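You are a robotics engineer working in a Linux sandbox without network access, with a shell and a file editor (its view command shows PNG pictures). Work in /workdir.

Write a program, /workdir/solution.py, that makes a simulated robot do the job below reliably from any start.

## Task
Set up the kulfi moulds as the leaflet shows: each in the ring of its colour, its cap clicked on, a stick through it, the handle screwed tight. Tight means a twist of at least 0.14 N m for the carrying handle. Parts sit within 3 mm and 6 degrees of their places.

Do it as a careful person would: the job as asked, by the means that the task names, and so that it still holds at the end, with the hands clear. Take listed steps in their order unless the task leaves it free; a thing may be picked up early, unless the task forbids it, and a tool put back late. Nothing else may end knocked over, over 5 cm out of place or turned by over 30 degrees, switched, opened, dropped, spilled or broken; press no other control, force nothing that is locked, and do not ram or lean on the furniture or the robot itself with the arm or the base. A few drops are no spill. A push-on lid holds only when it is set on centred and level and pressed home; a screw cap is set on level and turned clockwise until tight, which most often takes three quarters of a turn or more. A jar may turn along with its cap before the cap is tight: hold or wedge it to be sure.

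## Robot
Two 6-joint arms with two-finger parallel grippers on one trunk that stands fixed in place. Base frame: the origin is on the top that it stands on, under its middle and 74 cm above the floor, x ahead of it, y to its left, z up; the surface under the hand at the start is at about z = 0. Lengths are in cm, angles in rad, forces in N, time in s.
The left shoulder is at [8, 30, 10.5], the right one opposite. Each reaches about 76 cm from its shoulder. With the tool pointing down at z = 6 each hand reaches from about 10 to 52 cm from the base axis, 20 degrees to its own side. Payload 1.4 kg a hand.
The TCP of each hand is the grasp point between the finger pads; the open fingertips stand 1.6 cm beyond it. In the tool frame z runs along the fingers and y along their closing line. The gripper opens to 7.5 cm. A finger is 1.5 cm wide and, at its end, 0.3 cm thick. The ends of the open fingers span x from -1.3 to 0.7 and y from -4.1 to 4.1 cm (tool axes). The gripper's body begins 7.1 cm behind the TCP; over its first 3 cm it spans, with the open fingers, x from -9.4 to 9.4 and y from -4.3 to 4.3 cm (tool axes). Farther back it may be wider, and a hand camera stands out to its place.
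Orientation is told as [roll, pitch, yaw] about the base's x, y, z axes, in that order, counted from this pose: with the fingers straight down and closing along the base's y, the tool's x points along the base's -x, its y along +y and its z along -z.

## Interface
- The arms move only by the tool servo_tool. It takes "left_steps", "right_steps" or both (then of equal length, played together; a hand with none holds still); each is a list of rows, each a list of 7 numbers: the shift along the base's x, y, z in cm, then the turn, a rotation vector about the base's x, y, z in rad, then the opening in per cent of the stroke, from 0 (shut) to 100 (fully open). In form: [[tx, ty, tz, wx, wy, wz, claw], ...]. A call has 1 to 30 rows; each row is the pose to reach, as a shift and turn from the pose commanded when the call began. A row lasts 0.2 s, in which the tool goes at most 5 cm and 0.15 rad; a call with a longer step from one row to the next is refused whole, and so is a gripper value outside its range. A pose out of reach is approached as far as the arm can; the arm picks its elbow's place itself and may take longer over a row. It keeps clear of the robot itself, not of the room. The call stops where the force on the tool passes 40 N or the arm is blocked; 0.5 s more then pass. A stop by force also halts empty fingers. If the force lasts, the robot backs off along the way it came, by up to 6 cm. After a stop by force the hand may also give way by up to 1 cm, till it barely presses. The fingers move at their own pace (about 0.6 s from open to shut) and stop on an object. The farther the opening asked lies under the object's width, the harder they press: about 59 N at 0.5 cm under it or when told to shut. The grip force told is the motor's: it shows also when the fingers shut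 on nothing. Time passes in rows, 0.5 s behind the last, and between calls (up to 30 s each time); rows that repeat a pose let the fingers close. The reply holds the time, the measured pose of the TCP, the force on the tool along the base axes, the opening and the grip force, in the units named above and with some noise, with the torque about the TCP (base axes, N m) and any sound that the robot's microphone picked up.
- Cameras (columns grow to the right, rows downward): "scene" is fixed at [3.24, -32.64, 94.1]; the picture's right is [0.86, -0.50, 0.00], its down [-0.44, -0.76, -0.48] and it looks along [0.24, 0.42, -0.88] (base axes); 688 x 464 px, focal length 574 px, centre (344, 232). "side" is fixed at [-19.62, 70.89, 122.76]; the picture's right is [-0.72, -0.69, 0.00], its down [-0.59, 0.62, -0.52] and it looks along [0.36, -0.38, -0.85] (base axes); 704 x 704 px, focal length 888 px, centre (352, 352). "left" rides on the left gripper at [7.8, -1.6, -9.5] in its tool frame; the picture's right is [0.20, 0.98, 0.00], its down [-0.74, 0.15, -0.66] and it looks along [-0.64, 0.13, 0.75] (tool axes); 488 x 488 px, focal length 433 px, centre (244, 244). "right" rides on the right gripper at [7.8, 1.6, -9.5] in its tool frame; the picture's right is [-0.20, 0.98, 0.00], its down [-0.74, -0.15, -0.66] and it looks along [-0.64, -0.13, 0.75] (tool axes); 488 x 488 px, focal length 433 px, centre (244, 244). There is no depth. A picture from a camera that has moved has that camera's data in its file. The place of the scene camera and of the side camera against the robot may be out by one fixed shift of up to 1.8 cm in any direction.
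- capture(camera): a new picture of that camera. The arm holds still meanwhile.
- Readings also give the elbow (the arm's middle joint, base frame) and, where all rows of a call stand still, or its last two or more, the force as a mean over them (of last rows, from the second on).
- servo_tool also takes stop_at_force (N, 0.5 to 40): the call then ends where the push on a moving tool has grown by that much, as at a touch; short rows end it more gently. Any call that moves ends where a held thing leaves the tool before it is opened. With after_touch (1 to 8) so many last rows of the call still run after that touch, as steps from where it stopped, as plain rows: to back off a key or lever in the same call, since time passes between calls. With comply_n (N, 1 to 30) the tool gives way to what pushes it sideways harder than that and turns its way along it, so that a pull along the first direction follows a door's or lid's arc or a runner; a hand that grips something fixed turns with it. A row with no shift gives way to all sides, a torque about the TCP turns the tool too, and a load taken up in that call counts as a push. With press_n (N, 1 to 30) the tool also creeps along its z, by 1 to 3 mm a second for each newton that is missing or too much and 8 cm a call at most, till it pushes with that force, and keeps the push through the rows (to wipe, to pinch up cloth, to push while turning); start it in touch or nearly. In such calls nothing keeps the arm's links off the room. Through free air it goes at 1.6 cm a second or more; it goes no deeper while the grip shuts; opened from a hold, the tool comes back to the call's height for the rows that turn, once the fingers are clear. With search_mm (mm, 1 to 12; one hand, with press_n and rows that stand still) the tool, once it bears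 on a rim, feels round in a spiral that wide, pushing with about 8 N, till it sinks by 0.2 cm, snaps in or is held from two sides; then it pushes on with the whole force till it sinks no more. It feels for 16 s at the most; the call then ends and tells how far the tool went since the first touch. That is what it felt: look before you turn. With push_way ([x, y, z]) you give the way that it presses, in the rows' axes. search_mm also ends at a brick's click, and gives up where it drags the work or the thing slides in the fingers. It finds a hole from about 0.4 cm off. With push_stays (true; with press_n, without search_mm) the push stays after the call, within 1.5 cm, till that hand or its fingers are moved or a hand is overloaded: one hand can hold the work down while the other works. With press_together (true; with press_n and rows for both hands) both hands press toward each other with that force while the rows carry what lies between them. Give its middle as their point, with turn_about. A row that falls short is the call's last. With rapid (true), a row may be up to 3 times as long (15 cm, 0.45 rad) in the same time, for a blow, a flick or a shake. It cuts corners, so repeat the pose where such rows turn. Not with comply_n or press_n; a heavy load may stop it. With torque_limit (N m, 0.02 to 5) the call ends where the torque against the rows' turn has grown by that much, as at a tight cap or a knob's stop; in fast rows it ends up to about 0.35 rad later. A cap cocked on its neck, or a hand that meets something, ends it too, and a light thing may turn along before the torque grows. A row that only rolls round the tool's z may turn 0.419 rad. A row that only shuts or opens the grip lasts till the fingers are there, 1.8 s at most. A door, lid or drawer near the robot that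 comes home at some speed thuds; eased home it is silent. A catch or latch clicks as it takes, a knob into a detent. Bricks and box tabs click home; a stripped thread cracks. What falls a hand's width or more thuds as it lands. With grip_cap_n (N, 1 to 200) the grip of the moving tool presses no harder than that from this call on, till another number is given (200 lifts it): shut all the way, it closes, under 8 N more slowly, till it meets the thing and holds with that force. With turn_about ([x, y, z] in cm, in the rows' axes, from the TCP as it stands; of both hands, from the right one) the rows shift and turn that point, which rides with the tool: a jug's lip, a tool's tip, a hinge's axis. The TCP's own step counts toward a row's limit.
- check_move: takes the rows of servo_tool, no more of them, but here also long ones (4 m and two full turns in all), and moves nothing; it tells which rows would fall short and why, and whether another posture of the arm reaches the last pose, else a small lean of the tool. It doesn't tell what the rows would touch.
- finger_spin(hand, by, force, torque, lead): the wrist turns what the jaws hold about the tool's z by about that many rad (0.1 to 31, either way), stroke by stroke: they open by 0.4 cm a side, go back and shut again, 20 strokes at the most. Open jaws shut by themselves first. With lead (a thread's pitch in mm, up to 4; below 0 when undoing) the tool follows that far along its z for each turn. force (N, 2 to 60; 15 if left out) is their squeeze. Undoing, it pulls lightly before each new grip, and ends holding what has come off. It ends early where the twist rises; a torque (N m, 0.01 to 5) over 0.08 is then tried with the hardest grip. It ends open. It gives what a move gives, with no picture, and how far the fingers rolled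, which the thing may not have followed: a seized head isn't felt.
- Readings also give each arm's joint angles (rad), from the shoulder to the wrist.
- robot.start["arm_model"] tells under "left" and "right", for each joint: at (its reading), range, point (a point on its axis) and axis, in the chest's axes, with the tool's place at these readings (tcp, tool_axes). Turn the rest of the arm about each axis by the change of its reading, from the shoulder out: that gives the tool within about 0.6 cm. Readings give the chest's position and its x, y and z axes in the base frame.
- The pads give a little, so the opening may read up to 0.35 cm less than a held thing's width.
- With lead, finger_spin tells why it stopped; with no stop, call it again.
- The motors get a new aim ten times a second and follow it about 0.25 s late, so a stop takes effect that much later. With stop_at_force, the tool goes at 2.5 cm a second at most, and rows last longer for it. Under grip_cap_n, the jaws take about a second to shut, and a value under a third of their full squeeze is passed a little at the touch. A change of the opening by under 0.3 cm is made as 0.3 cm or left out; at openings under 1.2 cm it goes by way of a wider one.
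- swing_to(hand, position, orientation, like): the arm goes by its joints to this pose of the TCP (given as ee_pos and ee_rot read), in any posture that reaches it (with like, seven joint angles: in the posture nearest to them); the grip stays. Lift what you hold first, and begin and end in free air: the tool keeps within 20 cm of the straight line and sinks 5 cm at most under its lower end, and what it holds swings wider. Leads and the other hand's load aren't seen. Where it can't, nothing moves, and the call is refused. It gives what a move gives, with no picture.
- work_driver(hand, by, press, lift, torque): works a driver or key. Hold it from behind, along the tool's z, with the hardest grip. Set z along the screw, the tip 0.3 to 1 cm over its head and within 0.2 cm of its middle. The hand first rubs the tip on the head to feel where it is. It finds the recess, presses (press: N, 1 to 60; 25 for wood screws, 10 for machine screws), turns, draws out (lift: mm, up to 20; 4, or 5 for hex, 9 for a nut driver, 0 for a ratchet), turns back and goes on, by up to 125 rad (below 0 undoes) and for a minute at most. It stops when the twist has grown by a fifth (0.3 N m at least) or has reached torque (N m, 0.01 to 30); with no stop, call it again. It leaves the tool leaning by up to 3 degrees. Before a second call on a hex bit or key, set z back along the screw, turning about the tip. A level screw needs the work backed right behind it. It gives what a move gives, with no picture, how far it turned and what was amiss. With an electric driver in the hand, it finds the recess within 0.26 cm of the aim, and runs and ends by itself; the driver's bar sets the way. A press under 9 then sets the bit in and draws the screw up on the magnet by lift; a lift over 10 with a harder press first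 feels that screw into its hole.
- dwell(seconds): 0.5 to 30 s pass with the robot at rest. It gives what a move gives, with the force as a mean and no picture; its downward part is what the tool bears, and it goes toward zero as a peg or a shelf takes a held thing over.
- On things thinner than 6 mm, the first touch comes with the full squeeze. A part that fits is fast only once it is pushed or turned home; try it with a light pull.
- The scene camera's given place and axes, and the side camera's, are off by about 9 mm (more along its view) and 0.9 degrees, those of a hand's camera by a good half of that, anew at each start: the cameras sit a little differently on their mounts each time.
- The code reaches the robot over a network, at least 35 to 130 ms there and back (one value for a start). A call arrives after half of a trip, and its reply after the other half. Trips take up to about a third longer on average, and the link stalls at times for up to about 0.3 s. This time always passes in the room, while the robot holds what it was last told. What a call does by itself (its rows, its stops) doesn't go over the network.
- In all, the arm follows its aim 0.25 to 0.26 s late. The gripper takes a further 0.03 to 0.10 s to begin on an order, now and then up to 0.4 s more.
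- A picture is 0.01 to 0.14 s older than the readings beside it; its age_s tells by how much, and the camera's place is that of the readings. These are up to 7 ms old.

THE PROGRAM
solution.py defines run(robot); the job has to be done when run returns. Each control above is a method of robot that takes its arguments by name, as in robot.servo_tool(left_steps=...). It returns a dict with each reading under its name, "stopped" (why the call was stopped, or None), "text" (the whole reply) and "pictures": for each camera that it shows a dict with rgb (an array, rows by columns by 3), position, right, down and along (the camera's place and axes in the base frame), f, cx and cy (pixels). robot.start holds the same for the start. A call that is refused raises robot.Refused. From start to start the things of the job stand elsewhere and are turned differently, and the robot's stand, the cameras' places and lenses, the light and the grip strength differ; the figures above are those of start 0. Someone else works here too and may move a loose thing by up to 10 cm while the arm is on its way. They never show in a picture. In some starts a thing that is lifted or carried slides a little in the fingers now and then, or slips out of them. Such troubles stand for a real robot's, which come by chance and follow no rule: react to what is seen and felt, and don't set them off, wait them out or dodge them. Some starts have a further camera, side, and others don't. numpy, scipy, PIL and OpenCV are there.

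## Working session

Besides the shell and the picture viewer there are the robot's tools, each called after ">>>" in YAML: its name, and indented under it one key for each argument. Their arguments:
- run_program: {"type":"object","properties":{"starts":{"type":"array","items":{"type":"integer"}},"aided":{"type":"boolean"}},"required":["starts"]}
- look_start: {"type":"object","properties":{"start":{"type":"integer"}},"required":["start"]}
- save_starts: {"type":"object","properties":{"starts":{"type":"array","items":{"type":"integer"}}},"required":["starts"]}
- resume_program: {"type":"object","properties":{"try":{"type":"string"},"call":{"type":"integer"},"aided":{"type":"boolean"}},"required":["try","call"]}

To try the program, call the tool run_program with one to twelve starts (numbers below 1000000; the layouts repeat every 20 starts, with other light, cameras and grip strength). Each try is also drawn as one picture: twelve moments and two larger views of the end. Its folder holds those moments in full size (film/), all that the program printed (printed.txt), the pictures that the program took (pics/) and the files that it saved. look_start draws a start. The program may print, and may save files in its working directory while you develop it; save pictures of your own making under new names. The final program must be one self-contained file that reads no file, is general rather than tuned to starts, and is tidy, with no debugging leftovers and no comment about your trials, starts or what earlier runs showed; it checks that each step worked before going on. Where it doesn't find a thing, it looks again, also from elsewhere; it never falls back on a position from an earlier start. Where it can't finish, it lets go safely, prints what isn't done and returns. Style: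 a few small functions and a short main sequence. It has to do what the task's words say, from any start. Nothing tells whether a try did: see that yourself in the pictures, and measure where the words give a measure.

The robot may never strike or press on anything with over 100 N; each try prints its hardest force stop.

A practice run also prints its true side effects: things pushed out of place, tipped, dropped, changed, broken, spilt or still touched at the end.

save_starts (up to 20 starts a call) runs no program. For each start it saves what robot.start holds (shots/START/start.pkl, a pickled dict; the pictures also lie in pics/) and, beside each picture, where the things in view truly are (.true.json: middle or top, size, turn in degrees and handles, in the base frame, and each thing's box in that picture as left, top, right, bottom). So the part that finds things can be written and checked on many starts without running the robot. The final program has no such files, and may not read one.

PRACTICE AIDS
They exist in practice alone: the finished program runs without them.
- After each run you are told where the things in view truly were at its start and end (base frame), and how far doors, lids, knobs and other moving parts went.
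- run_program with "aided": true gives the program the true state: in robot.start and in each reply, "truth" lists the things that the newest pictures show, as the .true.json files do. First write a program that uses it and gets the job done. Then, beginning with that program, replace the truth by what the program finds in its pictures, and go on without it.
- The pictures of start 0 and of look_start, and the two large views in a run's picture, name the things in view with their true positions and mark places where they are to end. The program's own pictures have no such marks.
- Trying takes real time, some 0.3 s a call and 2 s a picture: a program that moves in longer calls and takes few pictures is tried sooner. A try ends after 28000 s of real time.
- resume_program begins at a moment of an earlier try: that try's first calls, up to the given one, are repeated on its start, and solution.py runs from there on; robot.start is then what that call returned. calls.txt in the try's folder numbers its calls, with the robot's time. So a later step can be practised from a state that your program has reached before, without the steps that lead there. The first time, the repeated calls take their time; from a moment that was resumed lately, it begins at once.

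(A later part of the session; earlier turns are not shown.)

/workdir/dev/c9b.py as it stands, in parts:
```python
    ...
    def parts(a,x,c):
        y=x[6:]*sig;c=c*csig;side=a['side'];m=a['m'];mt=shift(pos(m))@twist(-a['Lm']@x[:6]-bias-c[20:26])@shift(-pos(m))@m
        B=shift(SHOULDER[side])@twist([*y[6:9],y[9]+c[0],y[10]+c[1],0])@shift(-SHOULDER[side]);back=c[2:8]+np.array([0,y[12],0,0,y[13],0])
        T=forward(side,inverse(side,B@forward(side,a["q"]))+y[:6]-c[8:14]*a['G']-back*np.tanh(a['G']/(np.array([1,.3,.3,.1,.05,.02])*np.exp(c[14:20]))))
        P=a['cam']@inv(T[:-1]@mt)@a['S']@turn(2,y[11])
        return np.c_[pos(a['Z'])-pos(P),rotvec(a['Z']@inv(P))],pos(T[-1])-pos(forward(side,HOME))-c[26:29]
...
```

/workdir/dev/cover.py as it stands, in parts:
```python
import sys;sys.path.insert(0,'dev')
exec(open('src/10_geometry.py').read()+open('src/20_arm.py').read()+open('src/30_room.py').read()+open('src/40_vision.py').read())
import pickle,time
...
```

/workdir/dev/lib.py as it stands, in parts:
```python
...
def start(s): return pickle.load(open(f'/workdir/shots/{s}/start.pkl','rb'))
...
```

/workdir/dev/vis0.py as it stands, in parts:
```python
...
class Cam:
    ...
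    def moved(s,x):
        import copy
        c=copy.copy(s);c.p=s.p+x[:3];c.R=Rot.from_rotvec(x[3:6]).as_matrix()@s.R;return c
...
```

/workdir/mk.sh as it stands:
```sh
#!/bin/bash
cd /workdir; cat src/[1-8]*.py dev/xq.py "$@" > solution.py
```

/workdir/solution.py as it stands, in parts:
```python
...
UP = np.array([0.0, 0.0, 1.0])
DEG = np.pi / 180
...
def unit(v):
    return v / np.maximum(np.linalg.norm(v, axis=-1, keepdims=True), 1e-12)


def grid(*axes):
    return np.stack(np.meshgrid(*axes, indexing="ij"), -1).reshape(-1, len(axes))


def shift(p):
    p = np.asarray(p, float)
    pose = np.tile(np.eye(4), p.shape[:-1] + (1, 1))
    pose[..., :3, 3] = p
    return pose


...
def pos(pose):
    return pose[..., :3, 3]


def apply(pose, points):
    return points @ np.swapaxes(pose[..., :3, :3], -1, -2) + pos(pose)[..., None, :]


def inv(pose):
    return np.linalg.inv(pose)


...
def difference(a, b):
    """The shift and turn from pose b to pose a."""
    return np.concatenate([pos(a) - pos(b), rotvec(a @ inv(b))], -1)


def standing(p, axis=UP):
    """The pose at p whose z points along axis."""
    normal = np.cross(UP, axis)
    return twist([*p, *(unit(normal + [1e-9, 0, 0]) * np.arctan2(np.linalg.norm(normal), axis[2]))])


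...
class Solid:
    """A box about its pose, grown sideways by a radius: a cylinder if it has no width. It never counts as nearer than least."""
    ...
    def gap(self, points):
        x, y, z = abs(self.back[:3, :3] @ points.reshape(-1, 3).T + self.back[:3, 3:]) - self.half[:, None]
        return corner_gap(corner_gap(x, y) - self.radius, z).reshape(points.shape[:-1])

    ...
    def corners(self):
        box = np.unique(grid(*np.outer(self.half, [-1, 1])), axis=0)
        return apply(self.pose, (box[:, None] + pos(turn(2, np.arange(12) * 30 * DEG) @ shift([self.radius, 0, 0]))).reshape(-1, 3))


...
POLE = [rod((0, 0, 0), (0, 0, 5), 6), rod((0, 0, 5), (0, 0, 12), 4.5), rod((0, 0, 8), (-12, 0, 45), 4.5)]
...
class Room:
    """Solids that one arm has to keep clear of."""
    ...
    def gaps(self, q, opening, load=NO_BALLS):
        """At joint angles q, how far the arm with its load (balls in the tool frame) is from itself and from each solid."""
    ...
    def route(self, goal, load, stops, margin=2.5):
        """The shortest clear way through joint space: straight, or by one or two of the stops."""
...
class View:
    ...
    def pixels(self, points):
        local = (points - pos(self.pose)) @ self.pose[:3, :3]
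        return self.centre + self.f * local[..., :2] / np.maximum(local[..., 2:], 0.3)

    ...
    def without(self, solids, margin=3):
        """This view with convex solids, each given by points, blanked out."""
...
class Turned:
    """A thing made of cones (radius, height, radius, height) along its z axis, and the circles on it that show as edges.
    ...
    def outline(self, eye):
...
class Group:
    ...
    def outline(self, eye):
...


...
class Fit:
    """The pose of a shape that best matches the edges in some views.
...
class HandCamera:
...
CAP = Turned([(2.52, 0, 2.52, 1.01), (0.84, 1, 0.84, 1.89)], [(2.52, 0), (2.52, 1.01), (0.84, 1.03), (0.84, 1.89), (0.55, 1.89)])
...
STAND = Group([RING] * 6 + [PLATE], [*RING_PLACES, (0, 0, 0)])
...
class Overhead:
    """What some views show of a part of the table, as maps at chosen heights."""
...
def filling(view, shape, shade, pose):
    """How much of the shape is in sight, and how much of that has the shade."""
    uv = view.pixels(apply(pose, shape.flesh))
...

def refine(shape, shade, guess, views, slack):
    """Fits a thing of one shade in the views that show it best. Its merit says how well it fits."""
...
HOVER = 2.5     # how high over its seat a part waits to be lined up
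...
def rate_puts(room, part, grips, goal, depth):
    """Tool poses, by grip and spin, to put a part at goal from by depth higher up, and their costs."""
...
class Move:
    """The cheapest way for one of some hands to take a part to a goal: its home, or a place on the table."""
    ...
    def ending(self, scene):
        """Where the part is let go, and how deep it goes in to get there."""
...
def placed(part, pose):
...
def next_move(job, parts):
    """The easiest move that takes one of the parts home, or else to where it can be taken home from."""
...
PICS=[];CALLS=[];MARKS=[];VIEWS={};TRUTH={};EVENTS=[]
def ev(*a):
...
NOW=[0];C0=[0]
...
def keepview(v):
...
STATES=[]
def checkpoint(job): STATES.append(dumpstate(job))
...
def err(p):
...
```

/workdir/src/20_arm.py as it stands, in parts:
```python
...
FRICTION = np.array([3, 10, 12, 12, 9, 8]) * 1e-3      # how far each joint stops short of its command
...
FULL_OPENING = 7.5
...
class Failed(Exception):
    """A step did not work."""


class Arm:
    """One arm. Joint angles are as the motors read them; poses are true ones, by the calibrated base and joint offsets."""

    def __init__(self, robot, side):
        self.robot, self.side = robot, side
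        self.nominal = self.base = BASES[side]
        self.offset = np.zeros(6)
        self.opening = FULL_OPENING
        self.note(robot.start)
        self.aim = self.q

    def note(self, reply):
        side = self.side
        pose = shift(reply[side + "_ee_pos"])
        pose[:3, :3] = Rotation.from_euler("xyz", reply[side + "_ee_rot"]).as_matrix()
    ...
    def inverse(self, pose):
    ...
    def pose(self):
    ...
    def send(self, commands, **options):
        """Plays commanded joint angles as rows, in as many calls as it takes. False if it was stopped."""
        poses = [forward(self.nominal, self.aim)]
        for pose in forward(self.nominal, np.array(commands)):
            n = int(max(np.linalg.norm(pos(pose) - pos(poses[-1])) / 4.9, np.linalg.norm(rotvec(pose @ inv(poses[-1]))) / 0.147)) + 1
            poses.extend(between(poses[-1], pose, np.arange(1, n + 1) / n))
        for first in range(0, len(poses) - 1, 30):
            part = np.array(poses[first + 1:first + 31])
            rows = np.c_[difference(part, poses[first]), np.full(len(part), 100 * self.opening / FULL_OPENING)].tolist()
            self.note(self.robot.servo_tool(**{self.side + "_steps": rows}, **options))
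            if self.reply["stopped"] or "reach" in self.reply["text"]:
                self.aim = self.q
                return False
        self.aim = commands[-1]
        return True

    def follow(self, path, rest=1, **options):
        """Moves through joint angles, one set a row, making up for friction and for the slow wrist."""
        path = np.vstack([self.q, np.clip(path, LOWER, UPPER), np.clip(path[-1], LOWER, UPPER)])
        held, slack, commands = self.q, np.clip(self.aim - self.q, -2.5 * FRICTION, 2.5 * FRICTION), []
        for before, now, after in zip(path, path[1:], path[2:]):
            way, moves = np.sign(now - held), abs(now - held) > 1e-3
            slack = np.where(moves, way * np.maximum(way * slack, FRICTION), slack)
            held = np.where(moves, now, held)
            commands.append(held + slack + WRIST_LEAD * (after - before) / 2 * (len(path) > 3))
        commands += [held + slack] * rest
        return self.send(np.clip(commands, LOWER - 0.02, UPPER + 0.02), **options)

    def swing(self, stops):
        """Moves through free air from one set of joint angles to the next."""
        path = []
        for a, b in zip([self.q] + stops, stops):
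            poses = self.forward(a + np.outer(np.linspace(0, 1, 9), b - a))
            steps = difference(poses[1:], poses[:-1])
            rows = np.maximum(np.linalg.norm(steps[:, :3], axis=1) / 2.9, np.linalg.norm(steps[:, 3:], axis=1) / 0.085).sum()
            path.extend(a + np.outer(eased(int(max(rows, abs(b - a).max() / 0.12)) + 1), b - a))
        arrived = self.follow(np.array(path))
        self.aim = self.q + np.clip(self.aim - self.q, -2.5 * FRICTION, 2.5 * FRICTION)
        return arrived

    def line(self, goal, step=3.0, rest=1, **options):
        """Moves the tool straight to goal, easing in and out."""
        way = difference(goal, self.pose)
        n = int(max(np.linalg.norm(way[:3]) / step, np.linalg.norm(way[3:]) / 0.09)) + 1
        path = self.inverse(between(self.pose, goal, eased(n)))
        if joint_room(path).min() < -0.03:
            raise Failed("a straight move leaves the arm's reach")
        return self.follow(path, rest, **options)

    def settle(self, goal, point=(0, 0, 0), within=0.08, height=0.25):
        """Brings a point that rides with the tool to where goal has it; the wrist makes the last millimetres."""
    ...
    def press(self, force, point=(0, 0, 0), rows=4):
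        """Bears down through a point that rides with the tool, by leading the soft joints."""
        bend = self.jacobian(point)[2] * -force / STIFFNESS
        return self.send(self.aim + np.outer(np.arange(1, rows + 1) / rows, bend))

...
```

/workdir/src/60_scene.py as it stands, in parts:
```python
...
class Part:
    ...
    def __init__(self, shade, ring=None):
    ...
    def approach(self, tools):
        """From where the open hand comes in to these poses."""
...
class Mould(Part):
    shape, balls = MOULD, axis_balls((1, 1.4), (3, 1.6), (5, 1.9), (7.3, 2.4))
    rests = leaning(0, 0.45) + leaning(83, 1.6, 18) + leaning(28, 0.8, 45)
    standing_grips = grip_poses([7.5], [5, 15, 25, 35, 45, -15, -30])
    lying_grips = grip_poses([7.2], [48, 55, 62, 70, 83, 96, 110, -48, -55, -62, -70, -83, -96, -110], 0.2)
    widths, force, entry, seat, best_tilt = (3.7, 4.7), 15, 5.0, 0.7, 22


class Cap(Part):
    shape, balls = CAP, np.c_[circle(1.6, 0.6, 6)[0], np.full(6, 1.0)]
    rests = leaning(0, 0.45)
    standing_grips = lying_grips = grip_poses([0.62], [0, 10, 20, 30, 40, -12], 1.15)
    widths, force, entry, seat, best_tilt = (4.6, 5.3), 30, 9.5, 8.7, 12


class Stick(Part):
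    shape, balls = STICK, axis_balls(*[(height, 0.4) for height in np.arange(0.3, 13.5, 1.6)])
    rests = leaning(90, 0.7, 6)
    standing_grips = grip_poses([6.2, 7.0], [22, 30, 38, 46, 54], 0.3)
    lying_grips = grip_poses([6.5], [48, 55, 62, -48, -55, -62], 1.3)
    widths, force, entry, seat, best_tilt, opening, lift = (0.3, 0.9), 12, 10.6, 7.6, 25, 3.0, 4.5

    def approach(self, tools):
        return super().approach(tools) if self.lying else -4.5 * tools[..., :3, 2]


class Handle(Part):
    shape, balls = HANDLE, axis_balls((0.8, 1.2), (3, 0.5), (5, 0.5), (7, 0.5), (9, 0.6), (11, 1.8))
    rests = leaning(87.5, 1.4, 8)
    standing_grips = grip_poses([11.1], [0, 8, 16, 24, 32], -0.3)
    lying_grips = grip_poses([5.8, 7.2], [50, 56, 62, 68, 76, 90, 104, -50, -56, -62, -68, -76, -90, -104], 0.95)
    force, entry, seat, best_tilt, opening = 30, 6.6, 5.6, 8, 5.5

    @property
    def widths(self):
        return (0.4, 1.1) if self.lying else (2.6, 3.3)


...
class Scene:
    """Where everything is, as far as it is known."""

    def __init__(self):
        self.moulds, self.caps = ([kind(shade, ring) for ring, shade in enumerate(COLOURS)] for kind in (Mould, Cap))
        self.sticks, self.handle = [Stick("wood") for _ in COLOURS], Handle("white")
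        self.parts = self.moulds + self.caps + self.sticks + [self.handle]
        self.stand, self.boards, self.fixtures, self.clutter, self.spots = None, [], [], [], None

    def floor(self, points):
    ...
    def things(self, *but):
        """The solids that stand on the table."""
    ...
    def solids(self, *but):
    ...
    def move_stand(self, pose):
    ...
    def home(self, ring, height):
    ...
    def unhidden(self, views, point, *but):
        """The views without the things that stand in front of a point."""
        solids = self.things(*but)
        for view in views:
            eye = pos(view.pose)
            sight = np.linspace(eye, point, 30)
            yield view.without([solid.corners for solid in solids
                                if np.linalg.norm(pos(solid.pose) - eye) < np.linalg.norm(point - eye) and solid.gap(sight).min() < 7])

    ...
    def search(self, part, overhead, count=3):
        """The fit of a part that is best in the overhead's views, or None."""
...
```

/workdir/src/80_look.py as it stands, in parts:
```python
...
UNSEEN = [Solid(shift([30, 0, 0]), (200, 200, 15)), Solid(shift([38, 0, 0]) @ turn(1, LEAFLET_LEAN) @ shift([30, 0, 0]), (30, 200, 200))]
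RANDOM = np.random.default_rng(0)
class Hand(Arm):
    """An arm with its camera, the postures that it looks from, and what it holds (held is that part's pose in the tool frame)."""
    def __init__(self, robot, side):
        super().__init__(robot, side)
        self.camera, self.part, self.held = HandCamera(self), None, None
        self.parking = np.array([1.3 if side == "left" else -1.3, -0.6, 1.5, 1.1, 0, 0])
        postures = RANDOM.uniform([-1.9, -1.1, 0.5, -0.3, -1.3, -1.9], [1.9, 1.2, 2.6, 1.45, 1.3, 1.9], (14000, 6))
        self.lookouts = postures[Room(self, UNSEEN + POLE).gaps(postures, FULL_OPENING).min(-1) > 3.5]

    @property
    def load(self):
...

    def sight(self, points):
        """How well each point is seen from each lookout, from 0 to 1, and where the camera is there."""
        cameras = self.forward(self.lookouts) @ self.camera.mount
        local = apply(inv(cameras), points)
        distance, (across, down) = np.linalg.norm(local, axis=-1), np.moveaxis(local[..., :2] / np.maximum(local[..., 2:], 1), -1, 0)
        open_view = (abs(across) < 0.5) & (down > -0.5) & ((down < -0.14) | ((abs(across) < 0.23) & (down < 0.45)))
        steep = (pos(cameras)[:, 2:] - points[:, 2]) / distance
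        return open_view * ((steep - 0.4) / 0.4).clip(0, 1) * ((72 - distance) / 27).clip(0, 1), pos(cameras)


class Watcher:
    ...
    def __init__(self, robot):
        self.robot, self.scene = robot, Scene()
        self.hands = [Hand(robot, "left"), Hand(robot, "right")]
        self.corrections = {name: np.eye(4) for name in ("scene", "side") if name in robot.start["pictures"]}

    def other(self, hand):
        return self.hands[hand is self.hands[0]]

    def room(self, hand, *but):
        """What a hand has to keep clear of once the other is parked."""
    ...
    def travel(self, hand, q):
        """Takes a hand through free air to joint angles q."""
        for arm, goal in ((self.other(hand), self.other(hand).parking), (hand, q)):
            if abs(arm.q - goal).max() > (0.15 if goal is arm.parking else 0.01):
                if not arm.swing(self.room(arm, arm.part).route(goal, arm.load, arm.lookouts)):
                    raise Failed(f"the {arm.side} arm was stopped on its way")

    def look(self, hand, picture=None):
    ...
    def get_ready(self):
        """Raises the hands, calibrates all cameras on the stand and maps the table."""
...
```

```bash
cd /workdir && python3 - <<'EOF'
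import re
p='src/80_look.py';s=open(p).read()
s=s.replace("""        self.parking = np.array([1.3 if side == "left" else -1.3, -0.6, 1.5, 1.1, 0, 0])
        postures = RANDOM.uniform([-1.9, -1.1, 0.5, -0.3, -1.3, -1.9], [1.9, 1.2, 2.6, 1.45, 1.3, 1.9], (14000, 6))
        self.lookouts = postures[Room(self, UNSEEN + POLE).gaps(postures, FULL_OPENING).min(-1) > 3.5]
""","""        self.parking = np.array([1.4 if side == "left" else -1.4, -0.4, 1.3, 1.1, 0, 0])
        self.lookouts = RANDOM.uniform([-1.9, -1.1, 0.5, -0.3, -1.3, -1.9], [1.9, 1.2, 2.6, 1.45, 1.3, 1.9], (14000, 6))
""")
s=s.replace("""if name in robot.start["pictures"]}

""","""if name in robot.start["pictures"]}
        for hand in self.hands:
            hand.lookouts = hand.lookouts[self.room(hand).gaps(hand.lookouts, FULL_OPENING).min(-1) > 3.5]

""")
s=s.replace("""                if not arm.swing(self.room(arm, arm.part).route(goal, arm.load, arm.lookouts)):
                    raise Failed(f"the {arm.side} arm was stopped on its way")
""","""                arm.swing(self.room(arm, arm.part).route(goal, arm.load, arm.lookouts))
""")
open(p,'w').write(s)

p='src/20_arm.py';s=open(p).read()
s=s.replace('''in as many calls as it takes. False if it was stopped."""''','''in as many calls as it takes."""''')
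s=s.replace("""                self.aim = self.q
                return False
        self.aim = commands[-1]
        return True
""","""                self.aim = self.q
                raise Failed(f"the {self.side} arm was stopped: {self.reply['stopped'] or 'out of reach'}")
        self.aim = commands[-1]
""")
s=s.replace("        return self.send(np.clip(commands","        self.send(np.clip(commands")
s=s.replace("        arrived = self.follow(np.array(path))","        self.follow(np.array(path))").replace("        return arrived\n","")
s=s.replace("        return self.follow(path, rest, **options)","        self.follow(path, rest, **options)")
s=s.replace("        return self.send(self.aim + np.outer","        self.send(self.aim + np.outer")
open(p,'w').write(s)
EOF
cat > src/85_job.py <<'EOF'


# ---------------------------------------------------------------- handling parts

def clamped(held, part):
    """A part's pose in the tool frame once the pads have centred and squared it."""
    point = -pos(inv(held))[2] * -UP
    square = standing(np.zeros(3), unit(held[:3, 2] * [1, 0, 1]))
    return shift(pos(held @ shift(point)) * [1, 0, 1]) @ square @ shift(-point)


def look_closely(shape, shade, guess, view, slack):
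    """Fits a thing that lies within a centimetre of a guess in a near view."""
    fits = [refine(shape, shade, guess, [view], slack)]
    steps = grid(*[[-0.4, 0, 0.4] if room > 0.4 else [0] for room in slack[:3]])
    fits += [Fit(shape, guess, [view], slack, (8, 6, 4, 3, 2, 2), start=np.r_[step, np.zeros(5)]) for step in steps[abs(steps).sum(1) < 0.9]]
    for fit in fits:
        fit.merit = fit.support * filling(view, shape, shade, fit.pose)[1] * fit.seen / (fit.seen + 20)
    return max(fits, key=lambda fit: fit.merit * np.exp(-0.03 * np.sum((fit.x[:6] / slack)**2)))


class Job(Watcher):
    def near_view(self, hand, point, *but):
        """What a hand sees round a point."""
        view = self.look(hand)
        return view, next(self.scene.unhidden([view], point, hand.part, *but))

    def spot(self, hand, part, slack):
        """Notes exactly where a part is, looking round it if it has been moved."""
        view = self.look(hand)
        for _ in range(2):
            clear = next(self.scene.unhidden([view], part.middle, part))
            loose = 0.015 if part.pose[2, 2] > 0.999 else 0.06
            fit = look_closely(part.shape, part.shade, part.pose, clear, np.array([slack, slack, slack / 2, loose, loose, 0.1]))
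            if fit.merit > 0.45:
                part.pose = fit.pose
                return
            fit = self.scene.search(part, Overhead([view], part.middle - 16, part.middle + 16))
            if fit is None or fit.merit < 0.35:
                break
            part.pose = fit.pose
        part.pose = None
        raise Failed(f"the {part} isn't where it was")

    def take(self, move):
        hand, part = move.hand, move.part
        hand.opening = part.opening
        for _ in range(4):
            self.travel(hand, hand.inverse(shift(part.approach(move.tool)) @ move.tool))
            self.spot(hand, part, 0.7)
            move = Move(self, [hand], part, move.goal)
            if move.cost == np.inf:
                raise Failed(f"the {part} can't be taken as planned")
            if np.linalg.norm(difference(shift(part.approach(move.tool)) @ move.tool, hand.pose) * [1, 1, 1, 6, 6, 6]) < 2:
                break
        grip = inv(part.pose) @ move.tool
        hand.line(shift(0.55 * part.approach(move.tool)) @ move.tool, 1.0)
        self.spot(hand, part, 0.3)
        tool = part.pose @ grip
        if np.linalg.norm(pos(tool) - pos(move.tool)) > 1.5:
            raise Failed(f"the {part} has moved")
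        hand.line(tool, 0.6)
        hand.settle(tool, within=0.15, height=0.2)
        hand.grip(0, part.force)
        hand.part, hand.held = part, clamped(inv(hand.pose) @ part.pose, part)
        hand.check_grip()
        hand.line(shift(part.lift * UP) @ hand.pose, 1.0)

    def bring(self, hand, goal, depth):
        """Carries the held part to where it waits over its goal."""
        tools, costs = rate_puts(self.room(hand, hand.part), hand.part, inv(hand.held)[None], goal, depth)
        if costs.min() == np.inf:
            raise Failed(f"the {hand.part} can't be put there as it is held")
        self.travel(hand, hand.inverse(shift((depth + HOVER) * UP) @ tools[0, costs.argmin()]))

    def sight_load(self, hand):
        """Notes how the part sits in the hand. Returns the view of what lies beyond."""
        hand.check_grip()
        part, view = hand.part, self.look(hand)
        own = copy.copy(view)
        own.pose = hand.camera.mount
        fit = look_closely(part.shape, part.shade, hand.held, own, np.array([0.8, 0.12, 0.5, 0.012, 0.12, 0.012]))
        if fit.merit > 0.3:
            hand.held = fit.pose
        return view.without([solid.corners for solid in part.shape.solids(hand.pose @ hand.held)])

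    def sight_seat(self, view, part, slack):
        """The frame, at table height, on whose axis a part belongs."""
        scene = self.scene
        under = {Cap: scene.moulds, Stick: scene.caps}.get(type(part))
        seated = [other for other in scene.parts if other.done]
        if under is None:
            above = [np.maximum(solid.corners, [-99, -99, 5.2]) for other in seated for solid in other.shape.solids(other.pose)[1:]]
            fit = fit_stand(view.without(above), scene.stand)
            if fit.support > 0.55 and fit.seen > 40:
                scene.move_stand(fit.pose)
                return fit.pose @ inv(scene.stand) @ scene.home(part.ring, 0)
        else:
            under = under[part.ring]
            clear = next(scene.unhidden([view], apply(under.pose, under.top.core)[1], part, under, scene.moulds[part.ring], but_stand=True))
            fit = look_closely(under.top, under.shade, under.pose, clear, np.array([slack, slack, slack / 2, 0.02, 0.02, 0.1]))
            if fit.merit > 0.35:
                under.pose = fit.pose
                return fit.pose @ shift(-under.rest * UP)
        raise Lost("the stand isn't where it was")

    def line_up(self, hand):
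        """Holds the part just over its seat. Returns the seat's frame."""
        part = hand.part
        for n in range(5):
            seat = self.sight_seat(self.sight_load(hand), part, 0.25 if n else 0.6)
            goal = hand.holding(seat, part.entry + 0.8)
            if n and np.linalg.norm(difference(goal @ hand.held, hand.pose @ hand.held) * [1, 1, 0.2, 3, 3, 0]) < part.play:
                return seat
            hand.settle(goal, pos(hand.held), within=0.05)
        return seat

    def let_go(self, hand):
        part = hand.part
        part.pose = hand.pose @ hand.held
        hand.send([hand.q + np.clip(hand.aim - hand.q, -FRICTION, FRICTION) / 2])
        hand.grip(min(hand.width + 1.4, FULL_OPENING))
        hand.part = None
        hand.line(shift(part.approach(hand.pose)) @ hand.pose, 1.0)

    def set_down(self, hand, goal):
        """Puts the held part on the table."""
        self.bring(hand, goal, 1.0)
        self.sight_load(hand)
        hand.settle(hand.holding(goal, 0, 0.8), pos(hand.held), within=0.3)
        hand.line(hand.holding(goal, 0, -0.15), 0.25)
        part = hand.part
        self.let_go(hand)
        part.pose = goal

    def seat_mould(self, hand, seat):
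        mould = hand.part
        hand.line(hand.holding(seat, 2.4), 0.6)
        hand.settle(hand.holding(seat, 1.6), pos(hand.held))
        hand.line(hand.holding(seat, mould.seat), 0.25)
        self.let_go(hand)
        view = self.look(hand)
        mould.done, mould.pose = True, self.scene.home(mould.ring, mould.rest)
        seat = self.sight_seat(view, mould, 0.5)
        mould.pose = seat @ shift(mould.rest * UP)
        rim = pos(inv(seat) @ self.sight_seat(view, self.scene.caps[mould.ring], 0.5) @ shift(9.5 * UP))
        ev("rim", rim)
        mould.done = np.hypot(*rim[:2]) < 0.25 and abs(rim[2] - 9.5) < 0.4

    def seat_cap(self, hand, seat):
        cap = hand.part
        hand.settle(hand.holding(seat, cap.entry + 0.2), pos(hand.held), within=0.05)
        hand.line(hand.holding(seat, cap.seat + 0.2), 0.25)
        for _ in range(8):
            if "snap" in hand.reply["text"]:
                cap.done = True
                break
            hand.press(5, pos(hand.held))
            ev("press", pos(inv(seat) @ hand.pose @ hand.held), hand.force)
        hand.send([hand.q + np.clip(hand.aim - hand.q, -FRICTION, FRICTION)])
        self.let_go(hand)
        if cap.done:
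            cap.pose = seat @ shift(cap.rest * UP)
        self.look(hand)

    def seat_stick(self, hand, seat):
        stick = hand.part
        hand.line(hand.holding(seat, stick.entry - 0.7), 0.3)
        self.sight_load(hand)
        ev("stick", pos(inv(seat) @ hand.pose @ hand.held), hand.force)
        hand.line(hand.holding(seat, stick.seat), 0.5)
        self.sight_load(hand)
        ev("stick", pos(inv(seat) @ hand.pose @ hand.held), hand.force)
        self.let_go(hand)
        stick.done, stick.pose = True, seat @ shift(stick.rest * UP)
        self.look(hand)

    def carry_out(self, move):
        hand, part = move.hand, move.part
        self.take(move)
        if move.goal is not None:
            return self.set_down(hand, move.goal)
        self.bring(hand, *move.ending(self.scene))
        seat = {Mould: self.seat_mould, Cap: self.seat_cap, Stick: self.seat_stick}[type(part)]
        seat(hand, self.line_up(hand))
EOF
python3 - <<'EOF'
p='/workdir/src/85_job.py';s=open(p).read()
s=s.replace('''    def near_view(self, hand, point, *but):
        """What a hand sees round a point."""
        view = self.look(hand)
        return view, next(self.scene.unhidden([view], point, hand.part, *but))

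''','')
s=s.replace('''def clamped(held, part):''','''def clamped(held):''').replace("clamped(inv(hand.pose) @ part.pose, part)","clamped(inv(hand.pose) @ part.pose)")
s=s.replace("point = -pos(inv(held))[2] * -UP","point = pos(inv(held)) * UP")
s=s.replace(", but_stand=True","")
s=s.replace("hand.holding(goal, 0, 0.8)","shift(0.8 * UP) @ hand.holding(goal, 0)").replace("hand.holding(goal, 0, -0.15)","shift(-0.15 * UP) @ hand.holding(goal, 0)")
open(p,'w').write(s)
p='/workdir/src/20_arm.py';s=open(p).read()
s=s.replace('''    """A step did not work."""
''','''    """A step did not work."""


class Lost(Failed):
    """The stand isn't where it was."""
''')
open(p,'w').write(s)
p='/workdir/src/80_look.py';s=open(p).read()
s=s.replace('''    def sight(self, points):''','''    def check_grip(self):
        low, high = self.part.widths
        if not low < self.width < high:
            raise Failed(f"the {self.side} hand hasn't got the {self.part}")

    def holding(self, frame, height):
        """The tool pose, turned no more than need be, that has the held part at a height on a frame's axis."""
        now = inv(frame) @ self.pose @ self.held
        return frame @ shift(height * UP) @ inv(standing(pos(now), now[:3, 2])) @ now @ inv(self.held)

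    def sight(self, points):''')
open(p,'w').write(s)
p='/workdir/src/60_scene.py';s=open(p).read()
s=s.replace("widths, force, entry, seat, best_tilt = (3.7, 4.7), 15, 5.0, 0.7, 22","top = Turned([(1.8, 4.7, 2.19, 7.67), (2.19, 7.67, 2.19, 8.8)], [(2.19, 8.8), (2.045, 8.8)])\n    widths, force, best_tilt = (3.7, 4.7), 15, 22\n    entry, seat, rest, play = 5.0, 0.7, 0.7, 0.2")
s=s.replace("widths, force, entry, seat, best_tilt = (4.6, 5.3), 30, 9.5, 8.7, 12","top = CAP\n    widths, force, best_tilt = (4.6, 5.3), 30, 12\n    entry, seat, rest, play = 9.5, 8.7, 8.7, 0.11")
s=s.replace("widths, force, entry, seat, best_tilt, opening, lift = (0.3, 0.9), 12, 10.6, 7.6, 25, 3.0, 4.5","top = Turned([(0.3, 9.7, 0.3, 13.5)], [(0.3, 13.5)])\n    widths, force, best_tilt, opening, lift = (0.3, 0.9), 12, 25, 3.0, 4.5\n    entry, seat, rest, play = 10.6, 7.6, 1.1, 0.14")
s=s.replace("force, entry, seat, best_tilt, opening = 30, 6.6, 5.6, 8, 5.5","force, best_tilt, opening = 30, 8, 5.5\n    entry, seat, rest, play = 6.6, 5.6, 5.3, 0.14")
s=s.replace('''        solids = self.things(*but)
        for view in views:
            eye = pos(view.pose)
            sight = np.linspace(eye, point, 30)
            yield view.without([solid.corners for solid in solids
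                                if np.linalg.norm(pos(solid.pose) - eye) < np.linalg.norm(point - eye) and solid.gap(sight).min() < 7])''',
'''        solids = [solid for solid in self.things(*but) if solid.corners[:, 2].max() > point[2] - 1.5]
        for view in views:
            eye = pos(view.pose)
            sight = np.linspace(eye, point, 30)
            yield view.without([solid.corners for solid in solids
                                if np.linalg.norm((pos(solid.pose) - eye)[:2]) < np.linalg.norm((point - eye)[:2]) + 1 and solid.gap(sight).min() < 7])''')
s=s.replace('''    """Where everything is''','''    """Where everything is''')
open(p,'w').write(s)
EOF
cat > dev/w2.py <<'EOF'
_map=Scene.map_fixtures
def _m(s,o): VIEWS['survey']=[keepview(v) for v in o.views];_map(s,o)
Scene.map_fixtures=_m
_search=Scene.search
def _s(s,p,o,*a):
    f=_search(s,p,o,*a);ev('search',p,len(o.views),f and round(f.merit,2),f and err(placed(p,f.pose)));return f
Scene.search=_s
_cal=HandCamera.calibrate
def _c(s,*a):
    r=_cal(s,*a);ev('cal',s.arm.side,pos(r[0]),r[1].round(1),TRUTH.get('kulfi stand',{}).get('centre'));return r
HandCamera.calibrate=_c
def shapename(shape):
    for n,x in list(globals().items()):
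        if x is shape: return n
        if isinstance(x,type) and getattr(x,'top',None) is shape: return n+'.top'
    return '?'
def mark(kind,shape,shade,guess,v,slack,f):
    MARKS.append(dict(kind=kind,view=keepview(v),shape=shapename(shape),shade=shade,guess=guess,slack=slack,pose=f.pose,support=f.support,seen=f.seen,merit=getattr(f,'merit',0),uv=v.pixels(apply(f.pose,shape.outline(pos(inv(f.pose)@v.pose))[0])).astype(np.float32)))
    ev(kind,shapename(shape),shade,f'm{getattr(f,"merit",0):.2f} s{f.support:.2f} n{f.seen}',f.x[:3],(f.x[3:6]/DEG).round(1))
Fit.__init__=_fit
_lc=look_closely
def look_closely(shape,shade,guess,view,slack):
    f=_lc(shape,shade,guess,view,slack);mark('fit',shape,shade,guess,view,slack,f);return f
_fs=fit_stand
def fit_stand(view,guess):
    f=_fs(view,guess);mark('fit',STAND,None,guess,view,None,f);return f
def wrap(cls,name,after=None):
    f=getattr(cls,name)
    def g(s,*a,**k):
        r=f(s,*a,**k);ev('.'+name,*(after(s,r,*a) if after else ()));return r
    setattr(cls,name,g)
def tiltof(P): return round(np.arccos(min(1,abs(P[2,2])))/DEG)
wrap(Job,'take',lambda s,r,m:(m.part,m.hand.side,'cost',round(m.cost,1),'tilt',tiltof(m.hand.pose),'w',m.hand.width,'held',pos(inv(m.hand.held))))
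wrap(Job,'spot',lambda s,r,h,p,*a:(p,err(p)))
wrap(Job,'bring',lambda s,r,h,*a:(h.q,'tilt',tiltof(h.pose)))
wrap(Job,'line_up',lambda s,r,h:(pos(inv(r)@h.pose@h.held),(inv(r)@h.pose@h.held)[:2,2]/DEG))
wrap(Job,'let_go')
wrap(Arm,'settle',lambda s,r,g,p=(0,0,0):(difference(g@shift(p),s.pose@shift(p))*[1,1,1,57,57,57],s.force))
def restore(robot,run,k):
    S=pickle.load(open(f'/workdir/runs/{run}/log.pkl','rb'))['states'];st=S[k];C0[0]=st['call']
    job=Job.__new__(Job);job.robot=robot;sc=job.scene=Scene();job.corrections=st['corr']
    sc.stand,sc.spots=st['stand'],st['spots']
    for n in('boards','fixtures','clutter'): setattr(sc,n,[Solid(*x) for x in st[n]])
    for p,d in zip(sc.parts,st['parts']): vars(p).update(d)
    job.hands=[]
    for side,d,d0 in zip(('left','right'),st['hands'],S[0]['hands']):
        h=Hand.__new__(Hand);Arm.__init__(h,robot,side);c=h.camera=HandCamera.__new__(HandCamera);c.arm=h;c.mount,c.told,c.grey=d['mount'],d['told'],d['grey']
        h.base,h.offset,h.aim,h.opening,h.held,h.lookouts=d['base'],d['offset'],d['aim'],d['opening'],d['held'],d0['lookouts']
        h.part=None if d['part'] is None else sc.parts[d['part']];h.parking=np.array([1.4 if side=='left' else -1.4,-.4,1.3,1.1,0,0]);job.hands.append(h)
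    return job
def report(job):
    st=TRUTH.get('kulfi stand');out=[]
    print(len(PICS),'pics',len(CALLS),'calls',round(NOW[0]),'s; not done:',[str(p) for p in job.scene.parts if not p.done])
EOF
cat > dev/w3.py <<'EOF'
def phase(job,parts):
    while any(not p.done and p.pose is not None for p in parts):
        left=[p for p in parts if not p.done and p.pose is not None]
        if isinstance(left[0],Stick):
            ring=max(set(range(6))-{p.ring for p in parts if p.done},key=lambda r:np.linalg.norm(pos(job.scene.home(r,0))-pos(job.hands[1].base)))
            for p in left: p.ring=ring
        checkpoint(job);t=time.process_time();move=next_move(job,left);ev('MOVE',len(STATES)-1,move.part,move.hand.side,move.goal is not None and pos(move.goal),round(time.process_time()-t,1))
        move.part.tries+=1
        if move.part.tries>3: raise Failed('tries')
        job.carry_out(move)
def work(robot):
    job=Job(robot);job.get_ready()
    try:
        for parts in(job.scene.moulds,job.scene.caps,job.scene.sticks): phase(job,parts)
    finally: checkpoint(job);report(job)
EOF
./mk.sh dev/w2.py dev/w3.py; python3 -c "
import ast;ast.parse(open('solution.py').read())"
```

```text
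(no output)
```

>>> run_program:
  starts: [0,28]
  aided: true

```text
start 0: the program ran to its end; ended at 242 s after 127 calls; force stops 0; side effects: none; picture: runs/016_start0/film.png
truly, at the start (base frame, cm): kulfi stand middle [33.0, 21.0, 3.3], turned -90.0 degrees; yellow kulfi mould middle [29.4, 38.2, 5.3], turned -112.0 degrees; bamboo stick middle [40.7, 1.5, 7.7], turned 90.0 degrees; green kulfi mould middle [13.4, 55.9, 1.7], turned -94.0 degrees; bamboo stick middle [40.7, -3.5, 7.7], turned 90.0 degrees; pink kulfi mould middle [42.9, 55.9, 5.3], turned -45.0 degrees; bamboo stick middle [40.7, -8.5, 7.7], turned 90.0 degrees; blue kulfi mould middle [21.4, 40.7, 5.3], turned 90.0 degrees; bamboo stick middle [44.7, 1.5, 7.7], turned 90.0 degrees; orange kulfi mould middle [37.6, 48.6, 5.3], turned 76.0 degrees; bamboo stick middle [44.7, -3.5, 7.7], turned 90.0 degrees; white kulfi mould middle [21.0, 47.2, 5.3], turned -135.0 degrees; bamboo stick middle [44.7, -8.5, 7.7], turned 90.0 degrees; yellow mould cap middle [7.6, -13.7, 1.0], turned 6.0 degrees; green mould cap middle [47.5, -15.4, 1.4], turned -58.0 degrees; pink mould cap middle [21.7, -3.5, 1.9], turned 90.0 degrees
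truly, at the end (base frame, cm): kulfi stand middle [33.0, 21.0, 3.3], turned -90.0 degrees; yellow kulfi mould middle [32.9, 14.0, 5.1], turned -162.0 degrees; bamboo stick middle [40.7, 1.5, 7.7], turned 90.0 degrees; green kulfi mould middle [13.4, 55.9, 1.7], turned -94.0 degrees; bamboo stick middle [40.7, -3.5, 7.7], turned 90.0 degrees; pink kulfi mould middle [39.2, 24.4, 5.1], turned -85.0 degrees; bamboo stick middle [40.7, -8.5, 7.7], turned 90.0 degrees; blue kulfi mould middle [21.4, 40.7, 5.3], turned 90.0 degrees; bamboo stick middle [44.7, 1.5, 7.7], turned 90.0 degrees; orange kulfi mould middle [27.0, 24.4, 5.1], turned 37.0 degrees; bamboo stick middle [44.7, -3.5, 7.7], turned 90.0 degrees; white kulfi mould middle [21.0, 47.2, 5.3], turned -135.0 degrees; bamboo stick middle [44.7, -8.5, 7.7], turned 90.0 degrees; yellow mould cap middle [7.6, -13.7, 1.0], turned 6.0 degrees; green mould cap middle [47.5, -15.4, 1.4], turned -58.0 degrees; pink mould cap middle [21.7, -3.5, 1.9], turned 90.0 degrees
38 pics 127 calls 242 s; not done: ['blue mould', 'white mould', 'green mould', 'pink cap', 'blue cap', 'orange cap', 'white cap', 'yellow cap', 'green cap', 'stick', 'stick', 'stick', 'stick', 'stick', 'stick', 'handle']
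eback (most recent call last):
  File "solution.py", line 1551, in run
    try: work(robot)
         ~~~~^^^^^^^
  File "solution.py", line 1620, in work
    for parts in(job.scene.moulds,job.scene.caps,job.scene.sticks): phase(job,parts)
                                                                    ~~~~~^^^^^^^^^^^
  File "solution.py", line 1616, in phase
    job.carry_out(move)
    ~~~~~~~~~~~~~^^^^^^
  File "solution.py", line 1498, in carry_out
    seat(hand, self.line_up(hand))
    ~~~~^^^^^^^^^^^^^^^^^^^^^^^^^^
  File "solution.py", line 1459, in seat_mould
    rim = pos(inv(seat) @ self.sight_seat(view, self.scene.caps[mould.ring], 0.5) @ shift(9.5 * UP))
                          ~~~~~~~~~~~~~~~^^^^^^^^^^^^^^^^^^^^^^^^^^^^^^^^^^^^^^^^
  File "solution.py", line 1418, in sight_seat
    raise Lost("the stand isn't where it was")
<run_path>.Lost: the stand isn't where it was

start 28: the program ran to its end; ended at 345 s after 179 calls; force stops 0; side effects: kulfi mould green is still touched; picture: runs/016_start28/film.png
truly, at the start (base frame, cm): kulfi stand middle [33.0, 21.0, 3.3], turned -90.0 degrees; yellow kulfi mould middle [25.5, 37.2, 5.3], turned -31.0 degrees; bamboo stick middle [40.7, 1.5, 7.7], turned 90.0 degrees; green kulfi mould middle [20.0, 56.4, 5.3], turned 5.0 degrees; bamboo stick middle [40.7, -3.5, 7.7], turned 90.0 degrees; pink kulfi mould middle [36.9, 37.2, 5.3], turned 118.0 degrees; bamboo stick middle [40.7, -8.5, 7.7], turned 90.0 degrees; blue kulfi mould middle [42.5, 50.2, 5.3], turned -7.0 degrees; bamboo stick middle [44.7, 1.5, 7.7], turned 90.0 degrees; orange kulfi mould middle [16.3, 33.1, 4.4], turned 165.0 degrees; bamboo stick middle [44.7, -3.5, 7.7], turned 90.0 degrees; white kulfi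 mould middle [29.4, 53.8, 5.3], turned -81.0 degrees; bamboo stick middle [44.7, -8.5, 7.7], turned 90.0 degrees; yellow mould cap middle [3.9, -9.8, 1.0], turned 38.0 degrees; green mould cap middle [33.1, -13.5, 1.9], turned 130.0 degrees; pink mould cap middle [17.4, -2.7, 1.8], turned 100.0 degrees
truly, at the end (base frame, cm): kulfi stand middle [38.1, 19.1, 3.3], turned -91.0 degrees; yellow kulfi mould middle [38.0, 12.0, 5.1], turned -89.0 degrees; bamboo stick middle [40.7, 1.5, 7.7], turned 90.0 degrees; green kulfi mould middle [43.9, 15.7, 11.9], turned -112.0 degrees; bamboo stick middle [40.7, -3.5, 7.7], turned 90.0 degrees; pink kulfi mould middle [44.3, 22.5, 5.1], turned 98.0 degrees; bamboo stick middle [40.7, -8.5, 7.7], turned 90.0 degrees; blue kulfi mould middle [38.2, 26.2, 5.1], turned -45.0 degrees; bamboo stick middle [44.7, 1.5, 7.7], turned 90.0 degrees; orange kulfi mould middle [16.3, 33.1, 4.4], turned 165.0 degrees; bamboo stick middle [44.7, -3.5, 7.7], turned 90.0 degrees; white kulfi mould middle [32.0, 15.8, 5.1], turned -160.0 degrees; bamboo stick middle [44.7, -8.5, 7.7], turned 90.0 degrees; yellow mould cap middle [3.9, -9.8, 1.0], turned 38.0 degrees; green mould cap middle [33.1, -13.5, 1.9], turned 130.0 degrees; pink mould cap middle [17.4, -2.7, 1.8], turned 100.0 degrees
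53 pics 179 calls 345 s; not done: ['orange mould', 'green mould', 'pink cap', 'blue cap', 'orange cap', 'white cap', 'yellow cap', 'green cap', 'stick', 'stick', 'stick', 'stick', 'stick', 'stick', 'handle']
back (most recent call last):
  File "solution.py", line 1551, in run
    try: work(robot)
         ~~~~^^^^^^^
  File "solution.py", line 1620, in work
    for parts in(job.scene.moulds,job.scene.caps,job.scene.sticks): phase(job,parts)
                                                                    ~~~~~^^^^^^^^^^^
  File "solution.py", line 1616, in phase
    job.carry_out(move)
    ~~~~~~~~~~~~~^^^^^^
  File "solution.py", line 1498, in carry_out
    seat(hand, self.line_up(hand))
               ~~~~~~~~~~~~^^^^^^
  File "solution.py", line 1583, in g
    r=f(s,*a,**k);ev('.'+name,*(after(s,r,*a) if after else ()));return r
  File "solution.py", line 1424, in line_up
    seat = self.sight_seat(self.sight_load(hand), part, 0.25 if n else 0.6)
  File "solution.py", line 1418, in sight_seat
    raise Lost("the stand isn't where it was")
<run_path>.Lost: the stand isn't where it was
```

```bash
cd /workdir; grep -a -v ' search ' runs/016_start0/events.txt | sed -n '/MOVE/,/Traceback/p' | cut -c1-170; echo; grep -a -v ' search ' runs/016_start28/events.txt | grep -a -E 'cal|STAND|rim|MOVE|spot' | cut -c1-150 | tail -42
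```

```text
c58 p22 t145 MOVE 0 pink mould left False 0.2
c60 p23 t156 fit MOULD pink m0.77 s0.94 n95 [-0.18 -0.29  0.17] [ 0.3 -0.5  0. ]
c60 p23 t156 .spot pink mould e[ 0.16 -0.22  0.16] 1/0
c62 p24 t158 fit MOULD pink m0.73 s0.87 n117 [-0.05 -0.05  0.03] [-0.  0. -0.]
c62 p24 t158 .spot pink mould e[ 0.11 -0.27  0.19] 1/0
c64 p24 t160 .settle [-0.06 -0.08 -0.1  -0.06  0.07  0.1 ] [ 0.5  0.3 -2. ]
c66 p24 t165 .take pink mould left cost 0.6 tilt 26 w 4.15 held [0.16 0.   7.87]
c67 p24 t168 .bring [-0.15  0.06  1.68  1.01 -0.05 -0.04] tilt 24
c68 p25 t168 fit MOULD pink m0.53 s0.65 n86 [-0.12 -0.02  0.04] [-0.1  0.6  0. ]
c68 p25 t168 fit STAND None m0.00 s0.88 n51 [-0.15  0.06 -0.04] [-0.3 -0.8 -0.3]
c73 p25 t173 .settle [-0.03  0.   -0.02 -0.29  0.1  -0.22] [-1.5 -1.1 -0.9]
c74 p26 t173 fit MOULD pink m0.53 s0.66 n86 [0.   0.   0.01] [-0.  0.  0.]
c74 p26 t173 fit STAND None m0.00 s0.80 n71 [ 0.03  0.14 -0.03] [-0.1 -0.6  0.3]
c74 p26 t173 .line_up [ 0.01 -0.16  5.81] [-0.23 -0.2 ]
c77 p26 t178 .settle [ 0.06  0.01  0.13  0.08 -0.33  0.02] [ 0.4 -0.6  2. ]
c81 p26 t183 .let_go
c82 p27 t183 fit STAND None m0.00 s0.84 n66 [-0.12 -0.16  0.06] [ 0.1 -0.6  0.2]
c82 p27 t183 fit Mould.top pink m0.63 s0.77 n95 [ 0.11 -0.07 -0.11] [-0.2 -0.3 -0.1]
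c82 p27 t183 rim [ 0.05 -0.04  9.39]
c82 p27 t183 MOVE 1 yellow mould left False 0.1
c84 p28 t186 fit MOULD yellow m0.65 s0.80 n99 [-0.24  0.15 -0.27] [ 0.6 -0.4  0.1]
c84 p28 t186 .spot yellow mould e[ 0.08 -0.04 -0.3 ] 1/0
c86 p29 t187 fit MOULD yellow m0.64 s0.76 n114 [-0.14 -0.14  0.06] [-0.6  0.3 -0.1]
c86 p29 t187 .spot yellow mould e[-0.04 -0.14 -0.24] 0/0
c87 p29 t189 .settle [-0.07  0.08  0.03  0.01 -0.03  0.2 ] [0.3 0.8 1.6]
c89 p29 t194 .take yellow mould left cost 0.6 tilt 24 w 4.03 held [-0.15 -0.    7.29]
c90 p29 t198 .bring [-0.52 -0.06  1.8   1.   -0.04 -0.06] tilt 24
c91 p30 t198 fit MOULD yellow m0.49 s0.71 n82 [-0.15  0.1   0.04] [-0.4 -0.1  0.2]
c91 p30 t198 fit STAND None m0.00 s0.85 n110 [0.02 0.18 0.03] [-0.1 -0.5 -0.3]
c96 p30 t203 .settle [-0.11  0.04 -0.1   0.02  0.4  -0.2 ] [ 1.4 -1.1  0.6]
c97 p31 t203 fit MOULD yellow m0.49 s0.71 n80 [ 0.01  0.   -0.  ] [-0.  0.  0.]
c97 p31 t203 fit STAND None m0.00 s0.89 n107 [0.04 0.1  0.04] [-0.1 -0.6  0.3]
c97 p31 t203 .line_up [ 0.04 -0.12  5.89] [-0.24  0.02]
c99 p31 t206 .settle [ 0.04  0.06 -0.09 -0.11 -0.1   0.29] [0.3 0.1 1.8]
c103 p31 t211 .let_go
c104 p32 t211 fit STAND None m0.00 s0.87 n98 [-0.02 -0.08  0.03] [-0.2 -0.6  0. ]
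c104 p32 t211 fit Mould.top yellow m0.54 s0.75 n95 [-0.12  0.03 -0.06] [ 0.1  0.4 -0. ]
c104 p32 t211 rim [-0.07  0.01  9.45]
c104 p32 t211 MOVE 2 orange mould left False 0.1
c106 p33 t216 fit MOULD orange m0.73 s0.89 n99 [-0.52 -0.08  0.03] [ 0.2 -0.3  0. ]
c106 p33 t216 .spot orange mould e[-0.1  -0.13  0.01] 1/0
c108 p34 t218 fit MOULD orange m0.72 s0.85 n118 [ 0.02 -0.09 -0.06] [-0.3  0.  -0.1]
c108 p34 t218 .spot orange mould e[-0.08 -0.19 -0.05] 0/0
c110 p34 t220 .settle [ 0.    0.03 -0.02  0.08  0.21  0.04] [-0.8 -0.7  1.6]
c112 p34 t225 .take orange mould left cost 0.6 tilt 24 w 4.12 held [-0.21 -0.    7.22]
c113 p34 t228 .bring [-0.22 -0.43  2.07  1.09 -0.02 -0.11] tilt 25
c114 p35 t228 fit MOULD orange m0.51 s0.73 n84 [-0.04  0.2  -0.04] [-1.  -0.1  0.5]
c114 p35 t228 fit STAND None m0.00 s0.88 n165 [-0.04 -0.14 -0.14] [ 0.1 -0.1 -0. ]
c119 p35 t234 .settle [ 0.11  0.01  0.11 -0.05 -0.01  0.03] [1.1 0.5 1. ]
c120 p36 t234 fit MOULD orange m0.54 s0.77 n82 [ 0.    0.   -0.01] [-0.1  0.   0.1]
c120 p36 t234 fit STAND None m0.00 s0.88 n178 [-0.03 -0.04 -0.14] [ 0.1 -0.1 -0. ]
c120 p36 t234 .line_up [-0.08  0.04  5.7 ] [ 0.07 -0.2 ]
c122 p36 t237 .settle [ 0.03 -0.04  0.06  0.03 -0.21  0.18] [ 0.5 -0.9  1.1]
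c126 p36 t242 .let_go
c127 p37 t242 fit STAND None m0.00 s0.88 n203 [-0.02  0.03 -0.14] [-0.   0.   0.2]
c127 p37 t242 fit Mould.top orange m0.29 s0.76 n95 [ 0.05 -0.09 -0.1 ] [-0.1 -0.2  0. ]
c127 p37 t242 Traceback (most recent call last):

c24 p8 t62 fit STAND None m0.00 s0.93 n455 [ 0.43  0.47 -1.64] [-2.3  4.1  1. ]
c27 p9 t72 fit STAND None m0.00 s0.90 n455 [ 0.01  0.53 -0.79] [-1.8  1.1 -2.1]
c30 p10 t83 fit STAND None m0.00 s0.92 n472 [ 1.09  0.51 -1.91] [-2.   3.8  3.6]
c32 p11 t84 fit STAND None m0.00 s0.93 n384 [ 0.14  0.56 -1.24] [-1.8  4.5  4.1]
c34 p12 t87 fit STAND None m0.00 s0.93 n454 [ 0.32  1.41 -1.83] [-1.9  5.1  4.6]
c36 p13 t89 fit STAND None m0.00 s0.92 n452 [ 0.67  0.53 -1.82] [-2.3  3.9 -2. ]
c36 p13 t89 cal right [37.9  19.12  0.  ] [3.7 2.6 4.8 1.3 3.1 3. ] [38.1, 19.1, 3.3]
c36 p13 t89 cal right [38.3  19.22  0.  ] [3.7 2.6 4.5 1.4 3.1 3.1] [38.1, 19.1, 3.3]
c53 p21 t130 fit STAND None m0.00 s0.93 n475 [-0.07 -0.04  0.35] [-0.2 -0.4 -0.3]
c74 p29 t192 MOVE 0 pink mould left False 0.2
c76 p30 t200 .spot pink mould e[-0.14  0.19 -0.12] 1/0
c78 p31 t202 .spot pink mould e[-0.1   0.13 -0.15] 1/0
c83 p32 t211 fit STAND None m0.00 s0.89 n64 [ 0.1  -0.11 -0.03] [ 0.1 -0.9  0. ]
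c89 p33 t217 fit STAND None m0.00 s0.86 n76 [-0.02 -0.05 -0.  ] [-0.2 -0.9 -0.2]
c96 p34 t225 fit STAND None m0.00 s0.86 n68 [-0.03 -0.01  0.01] [-0.2 -1.  -0. ]
c96 p34 t225 rim [ 0.01 -0.07  9.49]
c96 p34 t225 MOVE 1 blue mould left False 0.1
c98 p35 t229 .spot blue mould e[-0.16  0.12  0.08] 1/0
c100 p36 t231 .spot blue mould e[-0.16  0.12  0.08] 1/0
c105 p37 t241 fit STAND None m0.00 s0.85 n93 [ 0.16  0.04 -0.26] [ 0.  -1.3 -0.4]
c111 p38 t246 fit STAND None m0.00 s0.88 n87 [-0.17 -0.   -0.08] [ 0.4 -1.   0.8]
c121 p39 t257 fit STAND None m0.00 s0.90 n77 [ 0.    0.03 -0.1 ] [ 0.3 -1.   0.1]
c121 p39 t257 rim [-0.02  0.03  9.48]
c121 p39 t257 MOVE 2 white mould left False 0.1
c123 p40 t262 .spot white mould e[-0.15 -0.08 -0.05] 1/0
c125 p41 t263 .spot white mould e[-0.13 -0.06 -0.02] 1/0
c130 p42 t275 fit STAND None m0.00 s0.87 n105 [-0.1   0.06 -0.02] [-0.2 -0.3 -0.1]
c135 p43 t280 fit STAND None m0.00 s0.83 n114 [-0.   -0.01  0.02] [-0.1 -0.3  0. ]
c146 p44 t292 fit STAND None m0.00 s0.83 n162 [0.   0.04 0.03] [-0.2 -0.3  0.1]
c146 p44 t292 rim [-0.07 -0.01  9.45]
c146 p44 t292 MOVE 3 yellow mould left False 0.1
c148 p45 t296 .spot yellow mould e[-0.07 -0.07 -0.25] 0/0
c150 p46 t298 .spot yellow mould e[ 0.02 -0.21 -0.27] 0/0
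c156 p47 t310 fit STAND None m0.00 s0.84 n116 [ 0.04 -0.12 -0.01] [-0.4 -0.9 -0.2]
c162 p48 t315 fit STAND None m0.00 s0.85 n110 [-0.04 -0.07  0.03] [-0.6 -0.8 -0.2]
c169 p49 t324 fit STAND None m0.00 s0.85 n97 [-0.    0.02  0.03] [-0.4 -0.9  0.2]
c169 p49 t324 rim [-0.06 -0.1   9.47]
c169 p49 t324 MOVE 4 green mould left False 0.1
c171 p50 t329 .spot green mould e[-0.31 -0.07 -0.08] 1/0
c173 p51 t330 .spot green mould e[-0.23 -0.09 -0.04] 1/0
c179 p52 t345 fit STAND None m0.00 s0.89 n27 [ 0.08  0.21 -0.04] [-1.   0.2 -1.6]
c179 p52 t345 Traceback (most recent call last):
```

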